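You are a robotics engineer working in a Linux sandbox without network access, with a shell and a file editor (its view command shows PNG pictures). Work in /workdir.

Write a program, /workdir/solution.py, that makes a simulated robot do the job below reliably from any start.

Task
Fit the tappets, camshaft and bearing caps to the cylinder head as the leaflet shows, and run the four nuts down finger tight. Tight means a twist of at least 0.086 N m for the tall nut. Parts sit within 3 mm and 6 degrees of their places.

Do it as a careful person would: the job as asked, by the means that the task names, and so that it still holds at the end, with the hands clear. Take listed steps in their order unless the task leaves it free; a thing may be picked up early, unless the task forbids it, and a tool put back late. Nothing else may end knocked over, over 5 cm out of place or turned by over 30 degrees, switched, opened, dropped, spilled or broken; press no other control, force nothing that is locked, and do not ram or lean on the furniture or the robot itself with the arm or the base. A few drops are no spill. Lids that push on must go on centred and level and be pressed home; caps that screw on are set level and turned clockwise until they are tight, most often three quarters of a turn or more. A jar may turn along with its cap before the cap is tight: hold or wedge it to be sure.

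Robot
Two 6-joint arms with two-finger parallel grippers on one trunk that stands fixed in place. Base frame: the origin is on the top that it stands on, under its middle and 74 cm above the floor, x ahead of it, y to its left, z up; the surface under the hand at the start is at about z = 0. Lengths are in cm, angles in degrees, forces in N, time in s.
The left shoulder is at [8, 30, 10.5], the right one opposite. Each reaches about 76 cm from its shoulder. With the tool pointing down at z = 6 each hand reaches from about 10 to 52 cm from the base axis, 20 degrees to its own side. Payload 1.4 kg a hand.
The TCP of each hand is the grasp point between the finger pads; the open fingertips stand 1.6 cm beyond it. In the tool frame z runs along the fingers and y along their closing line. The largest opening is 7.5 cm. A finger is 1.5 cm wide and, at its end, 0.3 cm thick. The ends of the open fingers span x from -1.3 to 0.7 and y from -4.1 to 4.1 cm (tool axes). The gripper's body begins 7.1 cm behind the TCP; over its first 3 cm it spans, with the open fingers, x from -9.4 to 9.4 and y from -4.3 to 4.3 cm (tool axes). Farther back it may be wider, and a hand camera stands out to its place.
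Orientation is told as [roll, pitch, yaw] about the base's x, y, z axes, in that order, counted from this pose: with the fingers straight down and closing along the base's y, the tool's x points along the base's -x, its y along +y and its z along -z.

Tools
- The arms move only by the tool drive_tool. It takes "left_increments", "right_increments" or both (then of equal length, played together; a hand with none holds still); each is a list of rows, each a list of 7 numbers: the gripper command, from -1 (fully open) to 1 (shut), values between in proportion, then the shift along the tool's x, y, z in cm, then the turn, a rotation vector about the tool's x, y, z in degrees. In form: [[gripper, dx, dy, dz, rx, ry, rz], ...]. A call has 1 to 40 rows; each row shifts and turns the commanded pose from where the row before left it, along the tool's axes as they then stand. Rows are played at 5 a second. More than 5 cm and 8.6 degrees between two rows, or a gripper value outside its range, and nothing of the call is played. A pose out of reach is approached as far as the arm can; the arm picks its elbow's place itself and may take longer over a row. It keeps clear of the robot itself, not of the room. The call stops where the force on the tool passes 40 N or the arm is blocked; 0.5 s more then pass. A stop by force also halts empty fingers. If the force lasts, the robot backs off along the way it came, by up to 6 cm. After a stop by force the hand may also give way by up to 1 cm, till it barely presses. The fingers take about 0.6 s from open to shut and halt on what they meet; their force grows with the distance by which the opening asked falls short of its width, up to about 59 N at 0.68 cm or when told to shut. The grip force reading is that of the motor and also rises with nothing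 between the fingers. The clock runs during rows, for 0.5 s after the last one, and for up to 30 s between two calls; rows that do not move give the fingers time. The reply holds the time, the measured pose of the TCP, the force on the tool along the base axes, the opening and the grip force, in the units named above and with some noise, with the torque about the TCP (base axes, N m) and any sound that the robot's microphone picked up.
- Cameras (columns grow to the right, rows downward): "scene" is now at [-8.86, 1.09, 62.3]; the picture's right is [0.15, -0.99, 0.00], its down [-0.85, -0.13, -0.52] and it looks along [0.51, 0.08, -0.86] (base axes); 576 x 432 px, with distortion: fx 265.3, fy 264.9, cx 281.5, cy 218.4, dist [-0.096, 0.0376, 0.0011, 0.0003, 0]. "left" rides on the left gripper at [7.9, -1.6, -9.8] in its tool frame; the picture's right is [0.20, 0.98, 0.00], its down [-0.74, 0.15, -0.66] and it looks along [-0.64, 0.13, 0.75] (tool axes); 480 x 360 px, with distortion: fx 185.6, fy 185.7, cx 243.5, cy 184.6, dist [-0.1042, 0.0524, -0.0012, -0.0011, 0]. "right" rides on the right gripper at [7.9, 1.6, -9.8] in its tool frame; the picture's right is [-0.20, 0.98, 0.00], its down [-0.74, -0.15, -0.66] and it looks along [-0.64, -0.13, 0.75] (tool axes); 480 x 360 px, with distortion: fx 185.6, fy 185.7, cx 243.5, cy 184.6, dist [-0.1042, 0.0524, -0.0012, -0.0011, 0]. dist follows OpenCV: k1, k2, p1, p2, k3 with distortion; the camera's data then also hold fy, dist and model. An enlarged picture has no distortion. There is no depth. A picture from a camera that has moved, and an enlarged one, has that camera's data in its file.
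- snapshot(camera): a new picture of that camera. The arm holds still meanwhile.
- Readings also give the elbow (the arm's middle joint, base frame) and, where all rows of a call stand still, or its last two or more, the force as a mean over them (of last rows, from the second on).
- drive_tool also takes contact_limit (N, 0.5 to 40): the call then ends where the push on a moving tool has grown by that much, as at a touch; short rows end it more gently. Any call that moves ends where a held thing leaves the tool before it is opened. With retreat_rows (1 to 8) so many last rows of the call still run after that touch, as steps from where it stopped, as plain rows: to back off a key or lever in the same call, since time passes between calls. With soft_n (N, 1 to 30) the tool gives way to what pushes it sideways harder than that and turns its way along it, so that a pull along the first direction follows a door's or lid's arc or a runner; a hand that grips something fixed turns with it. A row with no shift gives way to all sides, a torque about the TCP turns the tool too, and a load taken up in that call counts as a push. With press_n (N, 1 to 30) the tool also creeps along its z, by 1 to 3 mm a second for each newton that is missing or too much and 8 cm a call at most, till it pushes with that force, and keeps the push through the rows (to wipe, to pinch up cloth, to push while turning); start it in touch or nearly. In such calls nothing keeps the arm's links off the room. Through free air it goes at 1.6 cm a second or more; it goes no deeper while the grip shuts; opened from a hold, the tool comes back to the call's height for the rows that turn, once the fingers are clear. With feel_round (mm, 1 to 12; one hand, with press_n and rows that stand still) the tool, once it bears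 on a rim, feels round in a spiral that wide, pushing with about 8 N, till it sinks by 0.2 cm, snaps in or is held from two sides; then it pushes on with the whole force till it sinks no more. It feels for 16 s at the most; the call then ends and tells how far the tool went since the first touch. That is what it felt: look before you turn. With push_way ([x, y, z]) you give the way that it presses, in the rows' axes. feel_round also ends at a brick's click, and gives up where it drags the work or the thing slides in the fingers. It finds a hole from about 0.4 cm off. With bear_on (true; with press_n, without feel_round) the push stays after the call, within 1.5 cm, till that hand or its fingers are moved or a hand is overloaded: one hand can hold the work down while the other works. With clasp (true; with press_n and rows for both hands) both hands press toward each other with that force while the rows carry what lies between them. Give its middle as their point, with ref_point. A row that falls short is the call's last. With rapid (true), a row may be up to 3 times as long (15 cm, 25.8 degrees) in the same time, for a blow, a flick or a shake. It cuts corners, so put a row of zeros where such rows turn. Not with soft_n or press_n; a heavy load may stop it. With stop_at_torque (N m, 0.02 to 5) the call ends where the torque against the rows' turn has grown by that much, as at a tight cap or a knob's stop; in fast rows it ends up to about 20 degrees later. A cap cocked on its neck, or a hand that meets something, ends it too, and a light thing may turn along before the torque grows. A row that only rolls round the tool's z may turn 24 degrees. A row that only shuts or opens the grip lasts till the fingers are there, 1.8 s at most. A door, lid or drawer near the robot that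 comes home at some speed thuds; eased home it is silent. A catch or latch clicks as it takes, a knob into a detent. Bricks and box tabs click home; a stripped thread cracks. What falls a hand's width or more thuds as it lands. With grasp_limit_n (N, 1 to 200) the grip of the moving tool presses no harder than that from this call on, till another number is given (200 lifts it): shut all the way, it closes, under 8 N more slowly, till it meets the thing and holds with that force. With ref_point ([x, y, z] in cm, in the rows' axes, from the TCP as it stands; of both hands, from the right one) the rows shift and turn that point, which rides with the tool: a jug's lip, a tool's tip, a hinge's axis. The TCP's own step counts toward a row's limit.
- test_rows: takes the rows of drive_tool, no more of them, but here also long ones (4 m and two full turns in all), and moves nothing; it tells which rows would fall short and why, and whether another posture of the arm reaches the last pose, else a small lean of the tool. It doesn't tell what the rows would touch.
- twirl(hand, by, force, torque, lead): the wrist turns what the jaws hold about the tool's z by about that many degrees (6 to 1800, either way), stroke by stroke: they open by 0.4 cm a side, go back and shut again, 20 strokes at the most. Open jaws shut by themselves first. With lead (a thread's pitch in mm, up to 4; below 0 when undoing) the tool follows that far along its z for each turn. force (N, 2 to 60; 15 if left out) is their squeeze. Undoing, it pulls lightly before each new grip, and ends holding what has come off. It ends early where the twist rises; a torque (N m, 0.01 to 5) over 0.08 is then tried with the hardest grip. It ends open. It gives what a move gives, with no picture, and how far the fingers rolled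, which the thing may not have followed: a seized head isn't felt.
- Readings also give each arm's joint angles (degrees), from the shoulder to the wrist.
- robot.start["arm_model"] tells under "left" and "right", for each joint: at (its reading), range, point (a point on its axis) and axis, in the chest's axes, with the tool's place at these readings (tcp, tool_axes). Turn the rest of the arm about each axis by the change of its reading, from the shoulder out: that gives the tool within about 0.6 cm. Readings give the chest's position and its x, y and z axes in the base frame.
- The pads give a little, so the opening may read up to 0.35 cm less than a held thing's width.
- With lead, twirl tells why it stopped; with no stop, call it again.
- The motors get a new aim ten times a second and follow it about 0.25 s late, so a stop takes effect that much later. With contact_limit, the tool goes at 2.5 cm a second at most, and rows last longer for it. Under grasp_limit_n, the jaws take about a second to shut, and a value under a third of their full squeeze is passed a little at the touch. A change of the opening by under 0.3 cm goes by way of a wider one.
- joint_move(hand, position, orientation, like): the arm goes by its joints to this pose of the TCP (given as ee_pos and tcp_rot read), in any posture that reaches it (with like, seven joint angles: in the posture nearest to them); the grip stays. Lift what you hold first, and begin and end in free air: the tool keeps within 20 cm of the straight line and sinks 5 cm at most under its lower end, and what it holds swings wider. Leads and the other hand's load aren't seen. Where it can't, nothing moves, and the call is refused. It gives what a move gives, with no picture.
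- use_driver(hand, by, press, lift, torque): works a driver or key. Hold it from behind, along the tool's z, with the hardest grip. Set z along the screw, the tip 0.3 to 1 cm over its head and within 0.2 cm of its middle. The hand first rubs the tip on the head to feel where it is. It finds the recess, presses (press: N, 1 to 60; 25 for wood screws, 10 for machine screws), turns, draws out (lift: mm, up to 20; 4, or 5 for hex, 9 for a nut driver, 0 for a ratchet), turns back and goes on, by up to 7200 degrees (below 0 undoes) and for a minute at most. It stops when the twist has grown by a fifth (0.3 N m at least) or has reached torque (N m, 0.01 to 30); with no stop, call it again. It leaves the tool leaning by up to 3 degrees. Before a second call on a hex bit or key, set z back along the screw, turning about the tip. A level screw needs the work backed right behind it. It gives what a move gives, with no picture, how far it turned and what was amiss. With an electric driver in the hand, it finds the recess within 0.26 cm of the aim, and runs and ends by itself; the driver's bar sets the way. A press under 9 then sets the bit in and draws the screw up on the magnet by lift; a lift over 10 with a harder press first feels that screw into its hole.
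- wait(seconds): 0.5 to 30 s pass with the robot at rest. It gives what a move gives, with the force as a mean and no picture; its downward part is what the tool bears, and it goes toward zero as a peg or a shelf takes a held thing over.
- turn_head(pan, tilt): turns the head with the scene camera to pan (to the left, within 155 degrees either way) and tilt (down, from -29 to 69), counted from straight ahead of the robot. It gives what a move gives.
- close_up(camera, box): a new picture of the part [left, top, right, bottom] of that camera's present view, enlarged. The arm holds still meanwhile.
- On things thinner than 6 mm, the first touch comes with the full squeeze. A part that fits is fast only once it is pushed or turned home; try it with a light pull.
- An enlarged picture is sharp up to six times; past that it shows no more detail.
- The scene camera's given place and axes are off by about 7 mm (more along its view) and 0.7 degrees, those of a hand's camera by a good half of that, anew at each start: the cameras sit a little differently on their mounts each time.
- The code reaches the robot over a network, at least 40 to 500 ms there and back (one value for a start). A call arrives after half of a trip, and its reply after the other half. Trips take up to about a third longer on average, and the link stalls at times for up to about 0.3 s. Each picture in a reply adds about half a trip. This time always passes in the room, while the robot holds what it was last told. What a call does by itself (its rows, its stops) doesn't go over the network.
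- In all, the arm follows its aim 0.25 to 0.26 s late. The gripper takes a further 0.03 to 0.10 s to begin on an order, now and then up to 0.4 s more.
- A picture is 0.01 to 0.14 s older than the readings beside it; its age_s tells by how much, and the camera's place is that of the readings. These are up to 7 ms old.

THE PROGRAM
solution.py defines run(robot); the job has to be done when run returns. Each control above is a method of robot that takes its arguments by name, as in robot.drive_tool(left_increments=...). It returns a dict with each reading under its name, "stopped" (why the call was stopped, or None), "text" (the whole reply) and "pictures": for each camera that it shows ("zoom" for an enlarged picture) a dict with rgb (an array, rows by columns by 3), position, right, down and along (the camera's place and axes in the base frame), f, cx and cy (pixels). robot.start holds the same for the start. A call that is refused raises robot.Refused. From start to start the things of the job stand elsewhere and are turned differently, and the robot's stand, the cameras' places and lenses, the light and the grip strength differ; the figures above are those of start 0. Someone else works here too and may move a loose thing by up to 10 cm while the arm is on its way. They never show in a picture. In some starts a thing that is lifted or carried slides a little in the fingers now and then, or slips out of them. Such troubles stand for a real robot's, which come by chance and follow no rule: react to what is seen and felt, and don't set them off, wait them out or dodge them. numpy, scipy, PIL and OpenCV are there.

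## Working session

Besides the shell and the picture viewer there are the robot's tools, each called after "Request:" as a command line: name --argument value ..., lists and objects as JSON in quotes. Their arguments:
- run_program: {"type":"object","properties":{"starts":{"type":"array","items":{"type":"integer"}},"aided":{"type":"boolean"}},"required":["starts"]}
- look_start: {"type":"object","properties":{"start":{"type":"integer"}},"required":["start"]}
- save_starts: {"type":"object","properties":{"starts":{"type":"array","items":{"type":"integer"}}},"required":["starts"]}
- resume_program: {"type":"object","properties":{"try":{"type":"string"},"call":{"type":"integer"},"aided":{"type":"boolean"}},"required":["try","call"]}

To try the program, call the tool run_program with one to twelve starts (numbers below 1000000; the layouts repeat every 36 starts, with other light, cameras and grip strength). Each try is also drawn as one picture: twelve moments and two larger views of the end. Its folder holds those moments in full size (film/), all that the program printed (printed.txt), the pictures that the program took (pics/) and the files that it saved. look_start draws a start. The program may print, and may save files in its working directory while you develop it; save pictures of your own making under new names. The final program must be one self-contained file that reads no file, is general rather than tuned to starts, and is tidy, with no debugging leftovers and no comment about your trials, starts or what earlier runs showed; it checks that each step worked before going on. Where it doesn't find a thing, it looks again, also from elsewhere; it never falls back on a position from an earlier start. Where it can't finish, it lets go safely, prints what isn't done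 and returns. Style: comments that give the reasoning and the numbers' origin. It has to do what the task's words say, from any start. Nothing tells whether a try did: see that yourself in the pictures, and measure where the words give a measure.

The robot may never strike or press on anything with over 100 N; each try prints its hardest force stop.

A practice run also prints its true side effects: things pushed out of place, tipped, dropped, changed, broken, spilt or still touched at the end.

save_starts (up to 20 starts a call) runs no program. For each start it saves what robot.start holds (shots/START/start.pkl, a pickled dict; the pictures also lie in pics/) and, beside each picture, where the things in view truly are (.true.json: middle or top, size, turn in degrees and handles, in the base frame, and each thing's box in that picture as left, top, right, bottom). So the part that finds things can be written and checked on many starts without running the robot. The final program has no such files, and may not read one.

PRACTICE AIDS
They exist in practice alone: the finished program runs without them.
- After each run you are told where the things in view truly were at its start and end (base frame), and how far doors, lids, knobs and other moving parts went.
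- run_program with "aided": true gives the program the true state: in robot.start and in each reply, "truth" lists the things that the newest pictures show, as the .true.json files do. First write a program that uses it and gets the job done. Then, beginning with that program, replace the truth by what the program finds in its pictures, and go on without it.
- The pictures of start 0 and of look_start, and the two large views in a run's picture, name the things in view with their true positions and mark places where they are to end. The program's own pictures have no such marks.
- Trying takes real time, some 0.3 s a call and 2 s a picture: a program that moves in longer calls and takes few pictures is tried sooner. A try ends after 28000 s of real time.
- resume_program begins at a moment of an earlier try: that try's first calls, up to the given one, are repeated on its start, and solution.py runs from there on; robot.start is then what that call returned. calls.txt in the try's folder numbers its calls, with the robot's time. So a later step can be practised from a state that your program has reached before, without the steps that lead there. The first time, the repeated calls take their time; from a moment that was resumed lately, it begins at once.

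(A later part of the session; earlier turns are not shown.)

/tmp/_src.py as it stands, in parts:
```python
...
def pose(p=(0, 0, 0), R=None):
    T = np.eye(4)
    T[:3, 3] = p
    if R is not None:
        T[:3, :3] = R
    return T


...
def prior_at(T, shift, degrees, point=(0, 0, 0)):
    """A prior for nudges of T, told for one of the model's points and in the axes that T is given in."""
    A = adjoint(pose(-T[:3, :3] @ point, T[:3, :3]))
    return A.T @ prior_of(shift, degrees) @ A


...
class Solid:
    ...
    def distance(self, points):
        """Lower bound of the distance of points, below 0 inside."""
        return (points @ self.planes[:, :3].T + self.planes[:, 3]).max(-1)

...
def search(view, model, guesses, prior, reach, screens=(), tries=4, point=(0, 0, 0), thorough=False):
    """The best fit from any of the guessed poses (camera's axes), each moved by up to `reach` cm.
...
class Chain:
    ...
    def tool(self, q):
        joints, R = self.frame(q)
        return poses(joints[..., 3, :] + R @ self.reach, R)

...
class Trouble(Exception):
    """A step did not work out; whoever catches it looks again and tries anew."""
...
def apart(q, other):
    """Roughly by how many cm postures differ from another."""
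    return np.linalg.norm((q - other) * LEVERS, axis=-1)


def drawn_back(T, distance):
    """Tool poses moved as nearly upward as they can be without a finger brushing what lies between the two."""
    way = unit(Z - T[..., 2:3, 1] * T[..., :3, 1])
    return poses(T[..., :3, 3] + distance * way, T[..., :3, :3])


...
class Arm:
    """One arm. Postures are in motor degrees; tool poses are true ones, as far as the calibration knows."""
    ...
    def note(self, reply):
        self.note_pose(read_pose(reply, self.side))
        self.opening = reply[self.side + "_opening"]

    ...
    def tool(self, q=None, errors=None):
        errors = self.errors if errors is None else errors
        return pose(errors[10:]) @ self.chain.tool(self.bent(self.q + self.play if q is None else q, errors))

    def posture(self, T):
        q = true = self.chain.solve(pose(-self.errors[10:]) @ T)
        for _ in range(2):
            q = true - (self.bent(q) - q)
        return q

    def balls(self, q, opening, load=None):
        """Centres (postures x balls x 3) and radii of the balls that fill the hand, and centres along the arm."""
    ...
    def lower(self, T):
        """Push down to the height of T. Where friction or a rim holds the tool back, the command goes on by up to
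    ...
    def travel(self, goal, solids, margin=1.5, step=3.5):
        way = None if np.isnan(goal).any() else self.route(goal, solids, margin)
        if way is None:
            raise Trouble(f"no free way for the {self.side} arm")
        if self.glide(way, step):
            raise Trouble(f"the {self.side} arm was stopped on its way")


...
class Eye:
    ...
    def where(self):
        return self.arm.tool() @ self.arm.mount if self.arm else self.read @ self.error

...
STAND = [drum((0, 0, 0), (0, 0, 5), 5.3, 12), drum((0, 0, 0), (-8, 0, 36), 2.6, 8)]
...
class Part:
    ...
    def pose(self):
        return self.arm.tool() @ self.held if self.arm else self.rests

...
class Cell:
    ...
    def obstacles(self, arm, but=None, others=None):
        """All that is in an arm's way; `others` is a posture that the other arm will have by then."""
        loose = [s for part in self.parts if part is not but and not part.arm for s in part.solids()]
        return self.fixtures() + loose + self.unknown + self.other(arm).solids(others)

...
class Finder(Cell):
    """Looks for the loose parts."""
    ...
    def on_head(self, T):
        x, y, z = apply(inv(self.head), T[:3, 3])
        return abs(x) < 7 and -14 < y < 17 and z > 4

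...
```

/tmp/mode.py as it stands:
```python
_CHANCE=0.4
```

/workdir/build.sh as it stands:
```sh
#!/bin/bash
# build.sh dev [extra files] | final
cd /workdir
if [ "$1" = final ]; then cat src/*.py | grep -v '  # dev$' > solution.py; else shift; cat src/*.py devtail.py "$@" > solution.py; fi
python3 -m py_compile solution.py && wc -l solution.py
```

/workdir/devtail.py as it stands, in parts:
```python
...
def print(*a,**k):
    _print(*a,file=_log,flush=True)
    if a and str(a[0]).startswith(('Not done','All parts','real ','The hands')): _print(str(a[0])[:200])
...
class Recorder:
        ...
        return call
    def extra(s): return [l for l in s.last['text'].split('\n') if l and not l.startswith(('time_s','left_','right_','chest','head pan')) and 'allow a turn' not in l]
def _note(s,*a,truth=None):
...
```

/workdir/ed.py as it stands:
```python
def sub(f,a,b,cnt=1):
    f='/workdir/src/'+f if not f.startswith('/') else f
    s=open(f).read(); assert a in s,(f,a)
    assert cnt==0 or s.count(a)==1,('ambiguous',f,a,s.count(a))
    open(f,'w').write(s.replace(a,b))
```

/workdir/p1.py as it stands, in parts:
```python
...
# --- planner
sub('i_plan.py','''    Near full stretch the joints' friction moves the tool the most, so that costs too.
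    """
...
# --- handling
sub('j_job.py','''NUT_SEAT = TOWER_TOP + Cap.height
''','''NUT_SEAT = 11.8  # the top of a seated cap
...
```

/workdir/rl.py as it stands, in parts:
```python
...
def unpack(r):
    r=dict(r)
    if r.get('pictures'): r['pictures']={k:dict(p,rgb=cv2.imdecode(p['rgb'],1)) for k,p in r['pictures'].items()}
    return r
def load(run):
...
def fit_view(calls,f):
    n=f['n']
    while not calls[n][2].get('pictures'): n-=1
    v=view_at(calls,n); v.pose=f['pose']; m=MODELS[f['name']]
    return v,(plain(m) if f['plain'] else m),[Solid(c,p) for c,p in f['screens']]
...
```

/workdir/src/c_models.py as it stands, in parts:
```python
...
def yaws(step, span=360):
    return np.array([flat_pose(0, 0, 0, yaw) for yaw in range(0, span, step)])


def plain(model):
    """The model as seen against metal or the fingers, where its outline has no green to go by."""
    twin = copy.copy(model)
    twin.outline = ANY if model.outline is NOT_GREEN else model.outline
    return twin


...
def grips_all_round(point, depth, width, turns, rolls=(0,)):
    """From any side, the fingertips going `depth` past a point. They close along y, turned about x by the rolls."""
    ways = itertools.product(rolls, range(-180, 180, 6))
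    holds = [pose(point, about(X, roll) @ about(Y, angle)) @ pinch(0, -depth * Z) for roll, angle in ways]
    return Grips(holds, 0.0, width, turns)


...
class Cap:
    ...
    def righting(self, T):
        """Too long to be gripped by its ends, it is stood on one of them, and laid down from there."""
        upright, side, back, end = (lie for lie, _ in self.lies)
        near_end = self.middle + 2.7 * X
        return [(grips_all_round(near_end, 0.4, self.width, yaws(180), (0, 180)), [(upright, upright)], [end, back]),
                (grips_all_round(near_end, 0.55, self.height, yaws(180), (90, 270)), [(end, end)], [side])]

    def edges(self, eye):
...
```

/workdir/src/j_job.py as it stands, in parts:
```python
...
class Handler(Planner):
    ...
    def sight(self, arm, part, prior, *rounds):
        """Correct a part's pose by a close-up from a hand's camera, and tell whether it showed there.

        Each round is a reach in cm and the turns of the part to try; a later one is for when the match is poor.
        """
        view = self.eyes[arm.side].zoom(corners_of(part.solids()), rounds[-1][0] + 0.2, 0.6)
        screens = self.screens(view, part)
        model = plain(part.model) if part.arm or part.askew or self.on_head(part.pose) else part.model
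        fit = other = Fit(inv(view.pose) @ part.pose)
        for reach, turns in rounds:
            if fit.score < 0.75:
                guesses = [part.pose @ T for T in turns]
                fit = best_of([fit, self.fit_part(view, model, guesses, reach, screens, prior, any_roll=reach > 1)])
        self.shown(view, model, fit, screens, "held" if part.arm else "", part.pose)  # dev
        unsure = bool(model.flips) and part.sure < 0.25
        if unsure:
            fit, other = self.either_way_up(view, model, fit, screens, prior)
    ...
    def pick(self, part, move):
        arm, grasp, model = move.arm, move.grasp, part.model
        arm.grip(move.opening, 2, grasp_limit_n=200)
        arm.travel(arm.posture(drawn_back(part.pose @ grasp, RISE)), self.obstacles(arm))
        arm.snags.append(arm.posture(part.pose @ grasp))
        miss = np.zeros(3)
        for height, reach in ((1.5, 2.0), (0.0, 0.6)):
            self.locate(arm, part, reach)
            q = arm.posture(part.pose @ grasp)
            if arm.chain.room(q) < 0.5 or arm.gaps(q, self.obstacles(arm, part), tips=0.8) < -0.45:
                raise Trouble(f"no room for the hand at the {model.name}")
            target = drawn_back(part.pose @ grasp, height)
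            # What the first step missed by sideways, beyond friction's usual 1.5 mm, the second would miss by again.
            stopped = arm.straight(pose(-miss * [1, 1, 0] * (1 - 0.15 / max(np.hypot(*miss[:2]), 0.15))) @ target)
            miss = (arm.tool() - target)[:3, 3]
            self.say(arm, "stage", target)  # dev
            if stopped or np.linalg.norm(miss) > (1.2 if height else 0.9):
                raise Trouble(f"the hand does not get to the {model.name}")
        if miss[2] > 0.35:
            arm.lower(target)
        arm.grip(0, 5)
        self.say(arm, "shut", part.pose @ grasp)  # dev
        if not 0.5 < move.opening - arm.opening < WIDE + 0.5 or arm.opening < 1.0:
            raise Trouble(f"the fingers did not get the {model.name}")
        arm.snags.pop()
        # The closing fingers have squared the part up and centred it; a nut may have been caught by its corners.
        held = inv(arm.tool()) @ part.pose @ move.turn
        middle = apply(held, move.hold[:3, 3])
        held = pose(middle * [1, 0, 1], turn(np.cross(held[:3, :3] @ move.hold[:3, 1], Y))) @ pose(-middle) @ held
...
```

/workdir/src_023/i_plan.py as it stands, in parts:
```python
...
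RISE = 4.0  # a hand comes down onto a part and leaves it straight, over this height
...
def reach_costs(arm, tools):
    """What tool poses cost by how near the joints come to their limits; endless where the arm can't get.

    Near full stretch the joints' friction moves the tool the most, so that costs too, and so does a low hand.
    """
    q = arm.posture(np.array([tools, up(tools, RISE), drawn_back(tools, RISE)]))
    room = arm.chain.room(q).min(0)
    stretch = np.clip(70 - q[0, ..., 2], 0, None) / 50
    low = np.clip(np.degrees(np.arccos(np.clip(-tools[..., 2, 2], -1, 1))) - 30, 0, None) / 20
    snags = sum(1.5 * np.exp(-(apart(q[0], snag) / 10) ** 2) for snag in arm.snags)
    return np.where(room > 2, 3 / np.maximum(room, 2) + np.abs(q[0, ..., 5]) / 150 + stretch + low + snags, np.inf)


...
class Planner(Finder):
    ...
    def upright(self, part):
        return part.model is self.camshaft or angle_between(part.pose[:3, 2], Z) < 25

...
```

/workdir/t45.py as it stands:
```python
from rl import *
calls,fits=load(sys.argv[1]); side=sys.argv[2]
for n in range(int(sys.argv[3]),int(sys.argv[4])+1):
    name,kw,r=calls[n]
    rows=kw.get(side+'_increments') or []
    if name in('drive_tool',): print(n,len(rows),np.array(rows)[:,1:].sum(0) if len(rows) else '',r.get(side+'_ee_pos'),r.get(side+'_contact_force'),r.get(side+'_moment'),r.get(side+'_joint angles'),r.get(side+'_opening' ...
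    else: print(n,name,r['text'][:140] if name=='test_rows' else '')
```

```bash
cd /workdir && sed -i "s/and 'allow a turn' not in l\]/and 'allow a turn' not in l and 'stops so far' not in l]/" devtail.py && grep -E "^ *(10[0-9]|11[01]|19[0-5]|29[0-2]|36[0-9]|37[0-9]|47[01]) " runs/026_start41/dev.txt | grep -v "stops so far: 1, the hardest at 40 N'\]" | cut -c1-250; python3 t45.py 026:41 left 366 374; python3 rl.py x1.0 c3 026:41 104 111 195 292 471 026:14 224
```

```text
107 t167 move cap left 5.69 [ 21.61  14.38   4.27] [ 15.34  20.32   1.09] lean 90.00 [-65.00 -49.00 156.00  28.00  60.00 -29.00] [ -3.00  16.00 129.00  66.00 112.00 -32.00] 
     111 left sees cap  0.41 95 [ 0.11 -0.15  0.32] [-0.54  0.10 -0.01]
111 t177 TROUBLE at ['bring', 'pick', 'locate'] [('left', array([ 20.31,  13.88,  11.74])), ('right', array([ 25.83, -37.36,  16.68]))] 
191 t312 move cap left 6.77 [ 21.46  14.12   4.04] [ 16.17  25.30   1.09] lean 90.00 [-78.00 -51.00 164.00  19.00  41.00 -36.00] [  8.00   6.00 133.00  64.00 103.00 -28.00] 
     195 left sees cap  0.48 159 [-0.19 -0.07 -0.04] [ 0.35 -0.11  0.01]
     195 left sees cap flipped 0.04 0.47 167 
195 t319 TROUBLE at ['bring', 'pick', 'locate'] [('left', array([ 20.22,  13.58,  11.28])), ('right', array([ 25.49, -37.57,  16.93]))] 
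     290 left sees cap  0.59 183 [-0.05 -0.06 -0.13] [-3.04 -0.31  0.03]
     290 left sees cap flipped 0.22 0.38 186 
   291 stage err [-0.13  0.02  0.08] [-0.18  0.26  0.37] F [ 1.00  1.00  4.00] op 3.39 0.1
     292 left sees cap  0.49 186 [-0.05 -0.13  0.00] [-0.44  0.15 -0.12]
     292 left sees cap flipped 0.24 0.47 202 
292 t478 TROUBLE at ['bring', 'pick', 'locate'] [('left', array([ 20.33,  13.69,   8.98])), ('right', array([ 25.76, -37.38,  16.69]))] 
361 t586 move cap left 5.33 [ 19.63  22.94   1.14] [ 20.69 -21.84   4.08] lean 90.00 [-73.00   4.00 139.00  60.00  71.00  39.00] [-70.00  23.00 108.00 -10.00 105.00   6.00] 
     365 left sees cap  0.83 178 [-0.12 -0.24 -0.11] [ 2.52  0.05 -0.11]
     365 left sees cap flipped 0.02 0.85 194 
   366 stage err [-0.16  0.04  0.05] [ 0.27  0.42  0.14] F [ 0.00 -0.00  2.00] op 3.39 0.1
     367 left sees cap  0.49 178 [ 0.07 -0.02 -0.06] [ 0.29  0.11  0.02]
     367 left sees cap flipped 0.12 0.75 194 
   368 stage err [-0.28  0.11  0.64] [ 0.75  1.14  1.01] F [-2.00 -3.00  7.00] op 3.39 1.0
   372 !! ['stops so far: 1, the hardest at 40 N', 'stopped in row 1 (left hand): the force on the tool passed its limit at 40 N (the readings are from after the stop); the commanded pose is now the measured one']
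   372 shut err [-0.61  1.12  0.69] [ 2.38  3.51  2.68] F [-0.00  0.00 -1.00] op 2.07 0.1
   373 lifted  F [-1.00 -3.00 -3.00] op 1.79 50.7
     374 left sees cap held 0.77 121 [-0.38  0.37 -0.18] [ 5.14 -0.24 -1.55]
     374 left sees cap flipped 0.10 0.76 135 
     377 left sees cap held 0.80 127 [-0.33  0.41  0.01] [ 0.07  0.15  0.75]
     377 left sees cap flipped 0.24 0.73 146 
     471 left sees cap  0.51 189 [-0.12 -0.23  0.29] [-0.26  0.72  0.22]
471 t787 TROUBLE at ['bring', 'pick', 'locate'] [('left', array([ 12.14, -10.84,  11.40])), ('right', array([ 25.84, -37.15,  16.67]))] 
366 2 [-1.49  0.08  2.6  -3.46 -0.26 -2.8 ] [16.98, 21.37, 3.06] [0.4, -0.3, 2.4] [0.06, 0.13, -0.01] [75.0, 1.1, 0.0, 138.8, 62.7, 110.9, -36.4] 3.39 []
367 close_up 
368 2 [-0.92  0.1   1.41 -4.15 -0.37 -2.42] [17.0, 21.26, 1.99] [-2.0, -3.1, 7.2] [0.01, 0.15, 0.02] [77.3, 2.0, 0.0, 141.3, 58.3, 113.3, -33.2] 3.39 []
369 3 [-0.29 -0.1   0.55  0.    0.    0.  ] [17.0, 21.18, 1.94] [-4.5, -4.9, 14.8] [-0.01, 0.29, 0.13] [77.3, 2.0, 0.0, 141.3, 58.0, 113.3, -33.2] 3.39 []
370 2 [-0.15 -0.06  0.3   0.    0.    0.  ] [17.0, 21.17, 1.91] [-4.5, -6.3, 17.7] [-0.03, 0.4, 0.19] [77.3, 2.1, 0.0, 141.4, 58.0, 113.3, -33.2] 3.39 []
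371 2 [-0.14 -0.06  0.3   0.    0.01  0.01] [16.99, 21.27, 1.87] [-7.4, -6.4, 20.2] [-0.07, 0.39, 0.2] [77.6, 2.4, 0.0, 141.5, 58.0, 113.5, -33.2] 3.39 []
372 5 [0. 0. 0. 0. 0. 0.] [16.64, 22.29, 2.06] [-0.2, 0.4, -1.0] [0.08, -0.08, -0.04] [77.6, 2.9, 0.0, 142.1, 59.9, 113.1, -33.2] 2.07 ['stopped in row 1 (left hand): the force on the tool passed its limit at 40 N (the readings are from after the stop); the commanded pose is now the measured one']
373 3 [ 1.88  0.44 -3.22 -0.4  -0.64 -0.41] [16.84, 21.39, 5.22] [-1.1, -3.1, -2.7] [-0.1, -0.01, 0.0] [77.4, -3.5, 0.0, 137.5, 67.5, 112.8, -33.5] 1.79 []
374 close_up Traceback (most recent call last):
  File "/workdir/rl.py", line 47, in <module>
    show(items,cols,scale,raw)
    ~~~~^^^^^^^^^^^^^^^^^^^^^^
  File "/workdir/rl.py", line 36, in show
    else: im=cv2.resize(view_at(calls,n).rgb,None,fx=scale,fy=scale); labels.append('%s %d'%(run,n))
                        ~~~~~~~^^^^^^^^^
  File "/workdir/rl.py", line 21, in view_at
    p=unpack(calls[n][2])['pictures']; return View(p.get('zoom') or list(p.values())[0])
                                                                    ~~~~~~~~~~~~~~~~^^^
IndexError: list index out of range
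```

View /workdir/v/a.png

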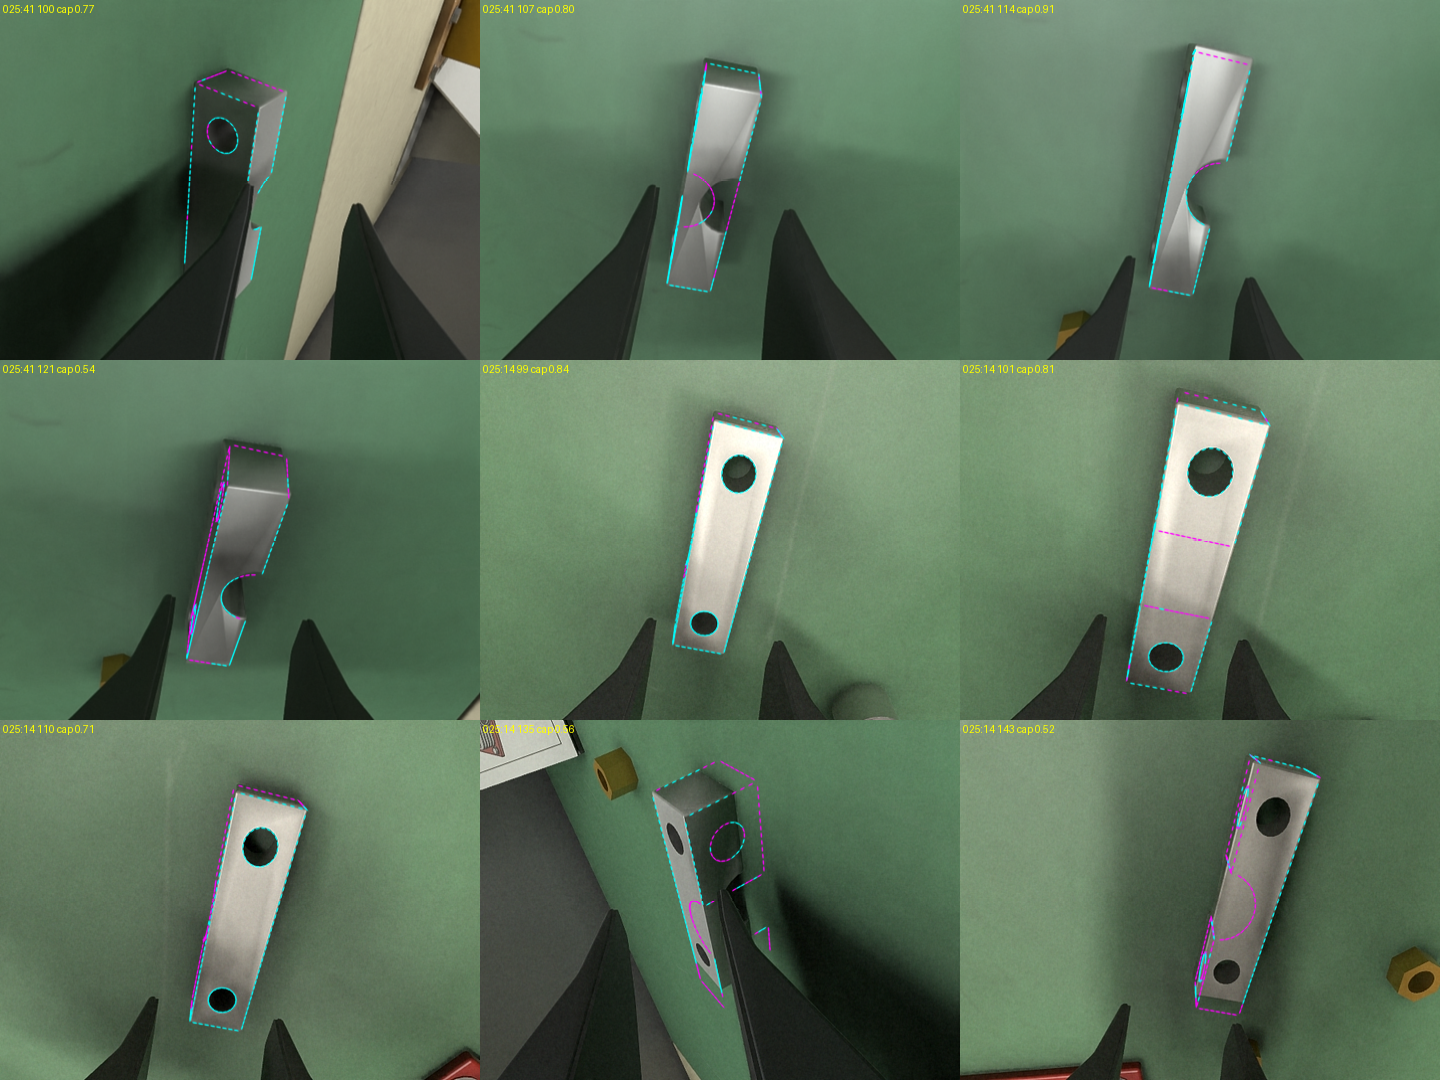

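```bash
cd /workdir && python3 rl.py x1.0 c3 026:41 111 195 292 471 367 026:14 224
```

```text
(no output)
```

View /workdir/v/a.png

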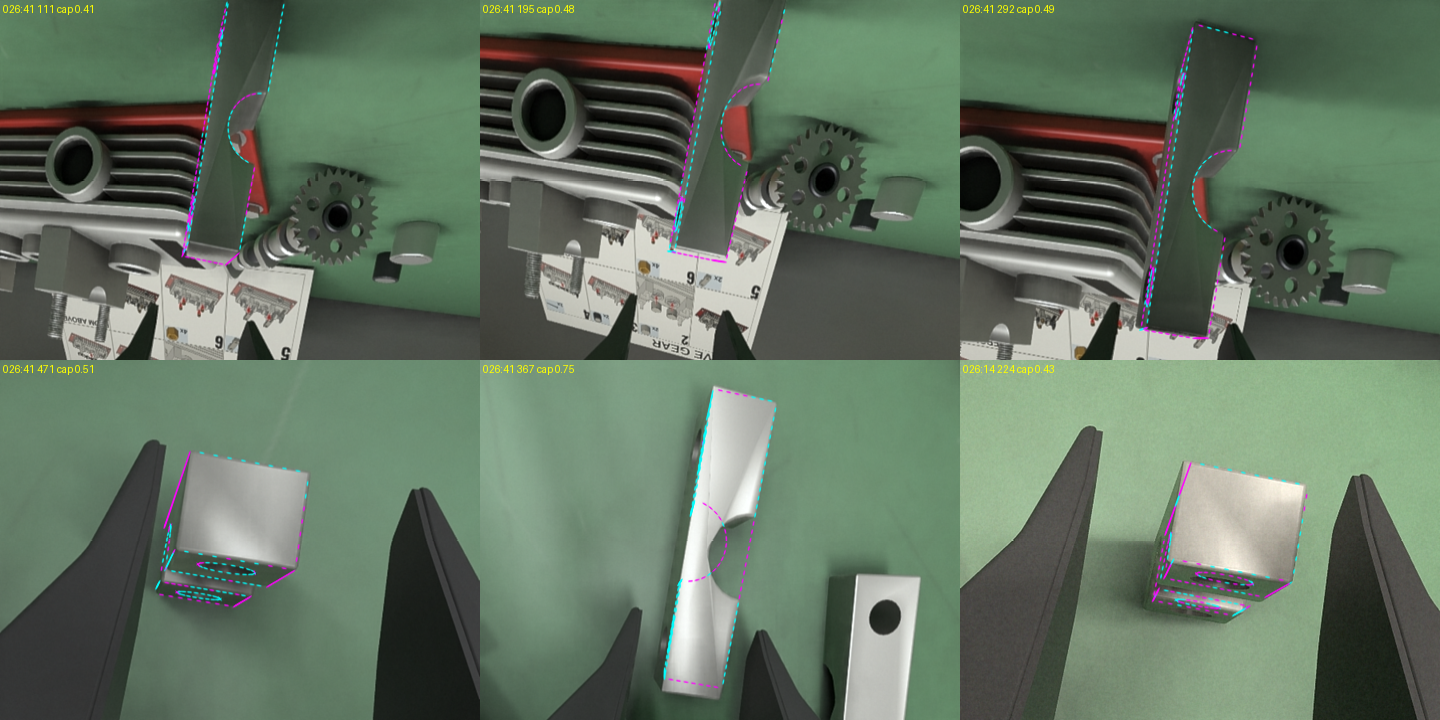

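```bash
cd /workdir && python3 - <<'EOF'
import glob,re
n=0
for f in sorted(glob.glob('runs/0[12]*/dev.txt')):
    L=open(f).read().split('\n'); last=''
    for i,l in enumerate(L):
        if ' move ' in l: last=l[:60]
        m=re.search(r'shut err \[([^\]]*)\]',l)
        if m:
            n+=1; e=[float(x) for x in re.findall(r'-?\d+\.\d+',m.group(1))]
            if e[2]>0.3: print(f[5:-8],last,'|',l.strip()[:110],'|',[x.strip()[:50] for x in L[i+1:i+4] if 'Setback' in x])
print(n)
EOF
grep -n -B12 "stops so far: 1" runs/023_start4/dev.txt | head -30 | cut -c1-220
```

```text
020_start0 170 t255 move camshaft right 4.18 [ 43.91   4.30   3.53] the | 177 shut err [-0.08 -0.05  0.31] [-0.20 -0.45  0.07] F [-4.00 -3.00  2.00] op 1.71 58.9 | []
020_start12 80 t110 move large tappet left 4.64 [48.55 28.05 -0.02] the  | 87 shut err [ 0.11  0.03  0.36] [-0.00 -0.43 -0.11] F [-2.00 -1.00  2.00] op 2.74 58.6 | []
020_start14 195 t221 move small tappet right 5.78 [ 0.75 14.48 -0.05] th | 202 shut err [-0.18  0.21  0.79] [ 0.30 -0.50 -0.15] F [-1.00 -1.00  2.00] op 2.27 51.7 | []
020_start18 609 t935 move nut left 4.78 [21.01 -9.32  0.03] the nut at 2 | 616 shut err [ 0.35  0.36  0.35] [-0.97 -0.59 -0.25] F [-0.00  1.00  3.00] op 1.6 49.8 | []
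021_start14 590 t924 move camshaft right 4.52 [ 21.14 -12.53  10.62] the | 598 shut err [-0.05  0.11  0.32] [-0.24 -0.27 -0.07] F [ 0.00  1.00  3.00] op 1.71 51.8 | []
022_start11 217 t221 move small tappet left 7.54 [15.10 32.93 -0.12] the | 225 shut err [-0.55 -0.34  0.33] [-0.69  1.81  0.42] F [ 0.00 -0.00  4.00] op 2.3 60.4 | []
023_start4 224 t345 move large tappet left 13.08 [ 38.08   7.12   1.26] | 235 shut err [ 0.56 -0.12  0.50] [ 1.50 -1.79 -0.05] F [ 1.00  5.00  9.00] op 2.77 57.4 | []
026_start41 361 t586 move cap left 5.33 [ 19.63  22.94   1.14] [ 20.69 - | 372 shut err [-0.61  1.12  0.69] [ 2.38  3.51  2.68] F [-0.00  0.00 -1.00] op 2.07 0.1 | []
398
281-      small tappet [ 43.03 -31.42   1.21] yaw 90 tilt 0 (array([ 0.13,  0.08, -0.09]), -99.0, 0)
282-      nut [ 29.57 -32.03   0.72] yaw 81 tilt 0 (array([ 0.17, -0.03,  0.02]), -99.0, 0)
283-      nut [ 33.40  35.00   0.71] yaw 135 tilt 0 (array([-0.20,  0.00,  0.01]), -103.0, 0)
284-      small tappet [ 21.16   6.55   1.12] yaw 91 tilt 90 (array([ 0.06, -0.05, -0.08]), -90.0, 91)
285-      nut [ 26.56 -26.38   0.71] yaw 119 tilt 0 (array([ 0.16, -0.08,  0.01]), 120.0, 0)
286-      nut [ 12.86  13.34   0.74] yaw 96 tilt 0 (array([-0.04, -0.06,  0.04]), -84.0, 0)
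287-356 t530 move small tappet left 10.73 [ 19.86   6.52   1.13] [  7.50 -14.85   1.20] lean 120.00 [-59.00 -14.00 146.00  21.00  74.00 -63.00] [-91.00  34.00  86.00  48.00  65.00 -66.00] 
288-     360 left sees small tappet  0.73 106 [-0.06 -0.06 -0.01] [-0.15  0.63 -0.00]
289-     360 left sees small tappet flipped 0.16 0.54 140 
290-   361 stage err [-0.04  0.06 -0.05] [-0.12  0.07  0.37] F [ 2.00  1.00  3.00] op 4.01 0.0
291-     362 left sees small tappet  0.81 104 [-0.07 -0.04 -0.11] [-0.02  0.70 -0.00]
292-     362 left sees small tappet flipped 0.37 0.57 140 
293:   363 !! ['stops so far: 1, the hardest at 40 N', 'stopped in row 1 (left hand): the force on the tool passed its limit at 40 N (the readings are from after the stop); the commanded pose is now the measured one']
294-   363 stage err [ 0.04  0.25  0.37] [-0.15 -0.29  0.54] F [-1.00 -0.00  0.00] op 4.01 0.3
295-Setback: the hand does not get to the small tappet.
296-363 t584 TROUBLE at ['step', 'fit_next', 'bring', 'pick'] [('left', array([ 20.75,   6.87,   2.28])), ('right', array([ 25.96, -37.65,  17.18]))] 
297:   364 !! ['stops so far: 1, the hardest at 40 N']
298:   365 !! ['stops so far: 1, the hardest at 40 N']
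299:   367 !! ['stops so far: 1, the hardest at 40 N']
300-369 t593 move small tappet left 10.67 [ 19.74   6.42   1.27] [ 14.32 -15.34   1.20] lean 120.00 [-64.00  -2.00 131.00  38.00  67.00 -65.00] [-79.00  29.00  95.00  27.00  88.00 -11.00] 
301:   370 !! ['stops so far: 1, the hardest at 40 N']
302:   372 !! ['stops so far: 1, the hardest at 40 N']
303-     373 left sees small tappet  0.80 104 [ 0.01 -0.02  0.01] [ 0.06 -0.00  0.00]
304:   374 !! ['stops so far: 1, the hardest at 40 N']
305-   374 stage err [-0.02 -0.03 -0.05] [-0.29  0.17  0.04] F [-1.00 -2.00  3.00] op 4.01 0.0
306-     375 left sees small tappet  0.83 104 [-0.00  0.03  0.06] [-0.27  0.06 -0.01]
307:   376 !! ['stops so far: 1, the hardest at 40 N']
308-   376 stage err [-0.07  0.11 -0.14] [-0.40  0.20  0.19] F [-2.00 -1.00  3.00] op 4.01 0.1
309:   377 !! ['stops so far: 1, the hardest at 40 N']
310-   377 shut err [-0.06  0.10 -0.14] [-0.40  0.20  0.19] F [-1.00  1.00  2.00] op 2.26 57.0
```

```bash
cd /workdir && python3 t45.py 023:4 left 359 364; cat > t57.py <<'EOF'
from rl import *
calls,fits=load('023:4')
class R: start=unpack(calls[0][2])
arm=Arm(R,'left')
for n in (361,363):
    arm.note(calls[n][2]); print(arm.q)
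    hand,r,links=arm.balls(arm.q,4.0); h=hand[0]; z=h[:,2]-r
    for i in np.argsort(z)[:3]: print(' low',h[i].round(2),r[i],z[i].round(2))
    big=r>1.7; i=np.argmin(z[big]); print(' big',h[big][i].round(2),r[big][i],z[big][i].round(2),' cam',h[-1].round(2))
    print(' links',links[0][-3:].round(1))
    for s in STAND[3:]+STAND[:1]: print('   stand',(s.distance(h)-r).min().round(2),(s.distance(links[0][2:])-3.8).min().round(2))
    own=np.r_[[arm.chain.base+z*Z for z in (2,6,10)],links[0][:5]]; d=np.linalg.norm(h[:,None]-own,axis=-1)-r[:,None]; i,j=np.unravel_index(d.argmin(),d.shape); print('  own',d.min().round(2),h[i].round(1),r[i],own[j].round(1))
print([ (t['name'],t['centre']) for t in calls[362][2]['truth']])
EOF
python3 t57.py
```

```text
359 12 [ 15.88 -27.3    7.23  22.19  -0.67   6.7 ] [20.73, 8.19, 5.28] [-1.4, 2.6, -0.4] [0.04, 0.01, -0.07] [57.7, -20.1, 0.0, 140.6, 32.6, 105.7, 61.5] 4.01 []
360 close_up 
361 2 [ 1.35 -0.08  2.1   0.16  1.29 -0.28] [20.64, 7.44, 3.04] [1.8, 0.6, 3.3] [0.14, 0.03, -0.06] [58.6, -16.2, 0.0, 143.4, 26.3, 105.6, 62.5] 4.01 []
362 close_up 
363 1 [ 0.73  0.02  1.24 -0.16  0.68 -0.18] [20.63, 7.21, 2.07] [-1.0, -0.3, 0.3] [0.02, -0.03, 0.04] [58.7, -14.4, 0.0, 144.3, 23.9, 105.5, 62.7] 4.01 ['stopped in row 1 (left hand): the force on the tool passed its limit at 40 N (the readings are from after the stop); the commanded pose is now the measured one']
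364 3 [-1.99 -1.45 -3.8   0.67 -0.42 -0.28] [20.61, 7.26, 6.05] [-0.6, 2.1, -4.7] [-0.07, -0.04, -0.07] [58.6, -18.6, 0.0, 137.7, 34.4, 105.4, 62.7] 4.01 []
[-58.55 -16.22 143.34  26.37  74.41 -62.5 ]
 low [20.71  9.11  1.04] 0.15866336633663364 0.89
 low [21.    9.17  1.18] 0.15866336633663364 1.02
 low [21.3   9.23  1.32] 0.15866336633663364 1.16
 big [9.27 6.61 8.58] 2.4 6.18  cam [9.27 6.61 8.58]
 links [[15.3 14.8 25.8]
 [15.3 14.8 25.8]
 [17.  12.  19.2]]
   stand 24.01 28.02
   stand 7.29 14.62
   stand 3.71 11.61
  own 17.16 [17.2 12.  10.1] 2.0 [ 7.1 28.3 10.5]
[-58.73 -14.34 144.33  23.83  74.54 -62.75]
 low [20.69  8.88  0.08] 0.15866336633663364 -0.08
 low [20.98  8.94  0.21] 0.15866336633663364 0.05
 low [21.28  9.    0.35] 0.15866336633663364 0.19
 big [9.3  6.37 7.68] 2.4 5.28  cam [9.3  6.37 7.68]
 links [[15.4 14.5 24.9]
 [15.4 14.5 24.9]
 [17.1 11.8 18.3]]
   stand 23.77 27.76
   stand 6.35 13.68
   stand 3.56 11.48
  own 17.42 [17.2 11.8  9.2] 2.0 [ 7.  28.3 10.5]
[('small black tappet', [42.9, -31.5, 1.3]), ('large bright tappet', [31.0, -7.1, 7.3]), ('large bright tappet', [31.0, -2.3, 7.3]), ('small black tappet', [21.1, 6.6, 1.2]), ('bearing cap', [32.8, 17.3, 0.9]), ('bearing cap', [40.1, -44.4, 0.9]), ('camshaft', [44.0, -4.7, 3.7]), ('tall nut', [33.6, 35.0, 0.7]), ('tall nut', [12.9, 13.4, 0.7]), ('tall nut', [29.4, -32.0, 0.7]), ('tall nut', [26.4, -26.3, 0.7]), ('leaflet', [62.8, -8.9, 13.3])]
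```

```bash
cd /workdir && grep " move " runs/026_start38/dev.txt | cut -c1-230 | head -8;  grep " move " runs/026_start14/dev.txt | cut -c1-230 | head -12; cat > t58.py <<'EOF'
from rl import *
calls,fits=load('026:38')
class R: start=unpack(calls[0][2])
arm=Arm(R,'right')
import re
for l in open('runs/026_start38/dev.txt'):
    if ' move ' in l:
        v=re.findall(r'\[([^\]]*)\]',l); q=[np.array(re.findall(r'-?\d+\.\d+',x),float) for x in v[2:4]]
        print([ (arm.tool(x)[:3,3].round(1),arm.tool(x)[:3,2].round(2)) for x in q])
EOF
python3 t58.py
```

```text
79 t90 move cap left 6.58 [13.49 16.72 -0.10] [ 19.41 -19.45   4.07] lean 18.00 [-45.00   8.00 127.00  59.00  99.00 -22.00] [-80.00  14.00 131.00 -41.00  78.00  -6.00] 
103 t141 move cap right 9.24 [ 19.02 -19.43   4.33] [ 41.16 -30.72   4.08] lean 90.00 [ 40.00 -23.00 132.00  61.00  94.00  19.00] [  1.00  17.00  95.00  58.00  88.00 -12.00] 
126 t170 move cap right 5.46 [ 40.71 -30.71   4.04] [ 19.18 -22.99   1.09] lean 90.00 [ -8.00 -17.00 150.00 -10.00  71.00 -11.00] [ 80.00  -1.00 144.00  59.00 113.00 -45.00] 
150 t207 move cap right 5.40 [ 19.25 -23.44   1.13] [ 41.50 -43.62   4.08] lean 90.00 [ 79.00  -2.00 145.00  59.00 113.00 -45.00] [-18.00  -9.00 145.00 -15.00  94.00   3.00] 
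174 t244 move cap right 9.72 [ 41.03 -43.34   3.97] [ 32.85 -28.00   4.07] lean 96.00 [-28.00  28.00  94.00  60.00  85.00  83.00] [ -2.00  15.00 112.00  59.00  87.00  37.00] 
176 t250 move cap right 10.20 [ 41.03 -43.34   3.97] [14.69 -4.27  4.08] lean 96.00 [-15.00  27.00  94.00  60.00  85.00 -84.00] [ 72.00  10.00 116.00  49.00  90.00  -9.00] 
178 t256 move cap right 10.59 [ 41.03 -43.34   3.97] [ 13.93   3.75   4.08] lean 90.00 [-12.00  28.00  93.00  61.00  91.00 -81.00] [ 82.00  27.00  93.00  61.00  91.00 -44.00] 
179 t262 move cap right 10.74 [ 41.03 -43.34   3.97] [ 47.04 -25.47   4.08] lean 72.00 [-17.00  27.00  93.00  62.00 109.00  95.00] [  4.00  27.00  92.00  48.00  79.00 -40.00] 
97 t88 move cap right 5.56 [ 25.09 -38.09  -0.04] [ 40.81  21.36   4.08] lean 24.00 [ -1.00  18.00 116.00  61.00 102.00 -34.00] [ 58.00  33.00  96.00 -20.00  94.00  -2.00] 
120 t116 move cap left 5.51 [ 40.58  20.92   3.90] [ 20.40  28.09   1.09] lean 90.00 [ -7.00 -16.00 143.00  -1.00 114.00  16.00] [ 35.00  14.00 130.00  63.00 111.00 -33.00] 
142 t141 move cap left 5.34 [ 20.46  28.25   0.88] [ 45.05  29.07   4.07] lean 90.00 [ 33.00   9.00 132.00  60.00 108.00 -36.00] [  0.00 -12.00 146.00 -17.00  97.00   1.00] 
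163 t168 move cap left 5.61 [ 44.40  28.96   3.45] [ 47.04  13.30   0.00] lean 36.00 [-28.00  39.00  90.00  71.00  39.00  59.00] [-22.00  11.00 121.00   9.00  92.00  -0.00] 
186 t193 move cap right 11.26 [25.83 14.99 -0.07] [ 8.13  9.54  4.08] lean 42.00 [  79.00   29.00   97.00   23.00  123.00   43.00] [ 64.00  33.00  92.00  59.00  42.00  73.00] 
213 t222 move cap left 5.54 [ 8.27  9.28  3.93] [ 48.60  33.99   1.80] lean 138.00 [-130.00    2.00  136.00   62.00   47.00   55.00] [  12.00    6.00  129.00    1.00  106.00   15.00] 
284 t327 move cap left 6.67 [ 8.43  9.61  3.96] [ 12.18  12.05   1.80] lean 144.00 [-118.00  -11.00  134.00   69.00   38.00 -110.00] [-46.00  27.00 112.00  70.00 108.00 -28.00] 
312 t363 move cap left 12.19 [  9.06  14.50   1.78] [ 42.71   0.10   4.08] lean 150.00 [-24.00  -7.00 148.00  54.00 116.00 -55.00] [-25.00  30.00  87.00  41.00 149.00  66.00] 
339 t395 move cap right 5.75 [ 42.94   0.23   3.37] [ 18.65 -39.46   0.00] lean 36.00 [ 29.00  14.00 113.00   4.00  54.00 -35.00] [-52.00  28.00 112.00  71.00  83.00   5.00] 
363 t424 move cap left 5.36 [46.70 13.24 -0.08] [ 22.89  17.05   4.08] lean 30.00 [-22.00  14.00 114.00  18.00  92.00  -1.00] [-96.00   6.00 144.00  60.00  38.00  48.00] 
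391 t461 move cap right 5.64 [ 22.89  17.26   3.94] [ 10.15   6.26   1.09] lean 90.00 [ 62.00  19.00 110.00  -5.00  52.00 -30.00] [ 64.00  41.00  82.00  66.00  62.00  57.00] 
413 t489 move cap left 5.41 [ 10.31   6.20   1.11] [ 46.05  30.41   4.08] lean 90.00 [-51.00  19.00 117.00  61.00 114.00 -49.00] [  3.00  -9.00 144.00 -18.00  91.00  -2.00] 
[(array([ 15.4, -45.4,   1.7]), array([-0.28,  0.06, -0.96])), (array([ 17.5, -78.1,   9.5]), array([ 0.37, -0.9 , -0.24]))]
[(array([ 18.8, -18.9,   8. ]), array([ 0.18,  0.06, -0.98])), (array([ 40.6, -29.7,   7.7]), array([ 0.17,  0.04, -0.98]))]
[(array([ 39.9, -30.1,   7.1]), array([ 0.83,  0.21, -0.51])), (array([ 17. , -21.6,   2.2]), array([ 0.32, -0.41, -0.85]))]
[(array([ 17.1, -22.3,   2.2]), array([ 0.32, -0.41, -0.85])), (array([ 41.4, -42.5,   7. ]), array([ 0.79, -0.33, -0.51]))]
[(array([ 41.4, -42.2,   2.4]), array([ 0.01,  0.09, -1.  ])), (array([ 32.1, -27.4,   2.7]), array([-0.1 ,  0.06, -0.99]))]
[(array([ 41.2, -42.4,   2.2]), array([ 0.01,  0.09, -1.  ])), (array([15.2, -3.9,  2.6]), array([ 0.03,  0.08, -1.  ]))]
[(array([ 41.2, -42.2,   2.4]), array([-0.04, -0.01, -1.  ])), (array([14.1,  3.8,  3. ]), array([ 0.01, -0.02, -1.  ]))]
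[(array([ 41.7, -42.2,   2.4]), array([-0.13, -0.3 , -0.94])), (array([ 46.4, -26.8,   3. ]), array([ 0.21,  0.21, -0.96]))]
[(array([ 41.3, -42.6,   2.8]), array([ 0.08,  0.28, -0.96])), (array([ 13.5, -14.6,   2.4]), array([-0.3 ,  0.1 , -0.95]))]
[(array([ 41.7, -42.1,   2.5]), array([-0.16, -0.39, -0.9 ])), (array([18.7, -2.1,  2.3]), array([ 0.13,  0.37, -0.92]))]
[(array([ 41.5, -42.4,   2.4]), array([ 0.11,  0.38, -0.92])), (array([10.1,  2.5,  2.3]), array([-0.29,  0.26, -0.92]))]
[(array([ 41.5, -41.8,   2.7]), array([-0.06, -0.11, -0.99])), (array([ 42. , -28.9,   2.5]), array([ 0.07,  0.02, -1.  ]))]
```

```bash
cd /workdir && python3 - <<'EOF'
from ed import sub
sub('c_models.py','''        near_end = self.middle + 2.7 * X
        return [(grips_all_round(near_end, 0.4, self.width, yaws(180), (0, 180)), [(upright, upright)], [end, back]),
                (grips_all_round(near_end, 0.55, self.height, yaws(180), (90, 270)), [(end, end)], [side])]
''','''        wide, narrow = (grips_all_round(self.middle + 2.7 * X, depth, width, yaws(180), (roll, roll + 180))
                        for depth, width, roll in ((0.4, self.width, 0), (0.55, self.height, 90)))
        for grips in (wide, narrow):  # not with the fingers reaching all along it
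            grips.efforts = np.where(grips.holds[:, 0, 2] < 0.6, 0.0, np.inf)
        return [(wide, [(upright, upright)], [end, back]), (narrow, [(end, end)], [side])]
''')
sub('j_job.py','''        model = plain(part.model) if part.arm or part.askew or self.on_head(part.pose) else part.model
''','''        on_green = self.upright(part) and not (part.arm or part.askew or self.on_head(part.pose))
        model = part.model if on_green else plain(part.model)
''')
sub('j_job.py','''        arm.travel(arm.posture(drawn_back(part.pose @ grasp, RISE)), self.obstacles(arm))
        arm.snags.append(arm.posture(part.pose @ grasp))
''','''        arm.snags.append(arm.posture(part.pose @ grasp))
        arm.travel(arm.posture(drawn_back(part.pose @ grasp, RISE)), self.obstacles(arm))
''')
sub('j_job.py','''        if miss[2] > 0.35:
            arm.lower(target)
''','''        if miss[2] > 0.35 and arm.lower(target) > 0.45:
            raise Trouble(f"something holds the hand up over the {model.name}")
''')
sub('i_plan.py','''    Near full stretch the joints' friction moves the tool the most, so that costs too, and so does a low hand.
''','''    Near full stretch the joints' friction moves the tool the most, so that costs too. So do a low hand, and one near
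    the pole, where the robot's guard may halt it.
''')
sub('i_plan.py','''    snags = sum(1.5 * np.exp(-(apart(q[0], snag) / 10) ** 2) for snag in arm.snags)
    return np.where(room > 2, 3 / np.maximum(room, 2) + np.abs(q[0, ..., 5]) / 150 + stretch + low + snags, np.inf)
''','''    pole = np.clip(17 - np.linalg.norm(tools[..., :2, 3], axis=-1), 0, None) / 5
    snags = sum(1.5 * np.exp(-(apart(q[0], snag) / 10) ** 2) for snag in arm.snags)
    costs = 3 / np.maximum(room, 2) + np.abs(q[0, ..., 5]) / 150 + stretch + low + pole + snags
    return np.where(room > 2, costs, np.inf)
''')
EOF
awk 'length>120 && !/# dev$/' src/*.py
cat > t59.py <<'EOF'
from rl import *
F=Finder.fit_part
for run,ns in (('026:41',(111,195,292,471)),('026:14',(224,))):
  calls,fits=load(run)
  for n in ns:
    f=[f for f in fits if f['n']==n][0]; v,m,s=fit_view(calls,f); T=v.pose@f['T']
    prior=prior_at(T,(1,1,0.3),(0.7,0.7,6),m.middle)
    print(run,n,'%.2f'%f['score'],'%.2f'%F(None,v,plain(m),[T],0.6,s,prior).merit,'%.2f'%F(None,v,plain(m),[T],0.6,s,prior_at(T,(1,1,0.3),(3,3,6),m.middle)).merit)
EOF
python3 t59.py
```

```text
026:41 111 0.41 0.84 0.84
026:41 195 0.48 0.80 0.82
026:41 292 0.49 0.83 0.80
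026:41 471 0.51 0.78 0.78
026:14 224 0.43 0.62 0.79
```

```bash
cd /workdir && echo "_CHANCE=0.5; _SEED=7" > /tmp/mode.py && ./build.sh dev inj2.py /tmp/mode.py && cp solution.py /tmp/sol_027.py
```

```text
2868 solution.py
```

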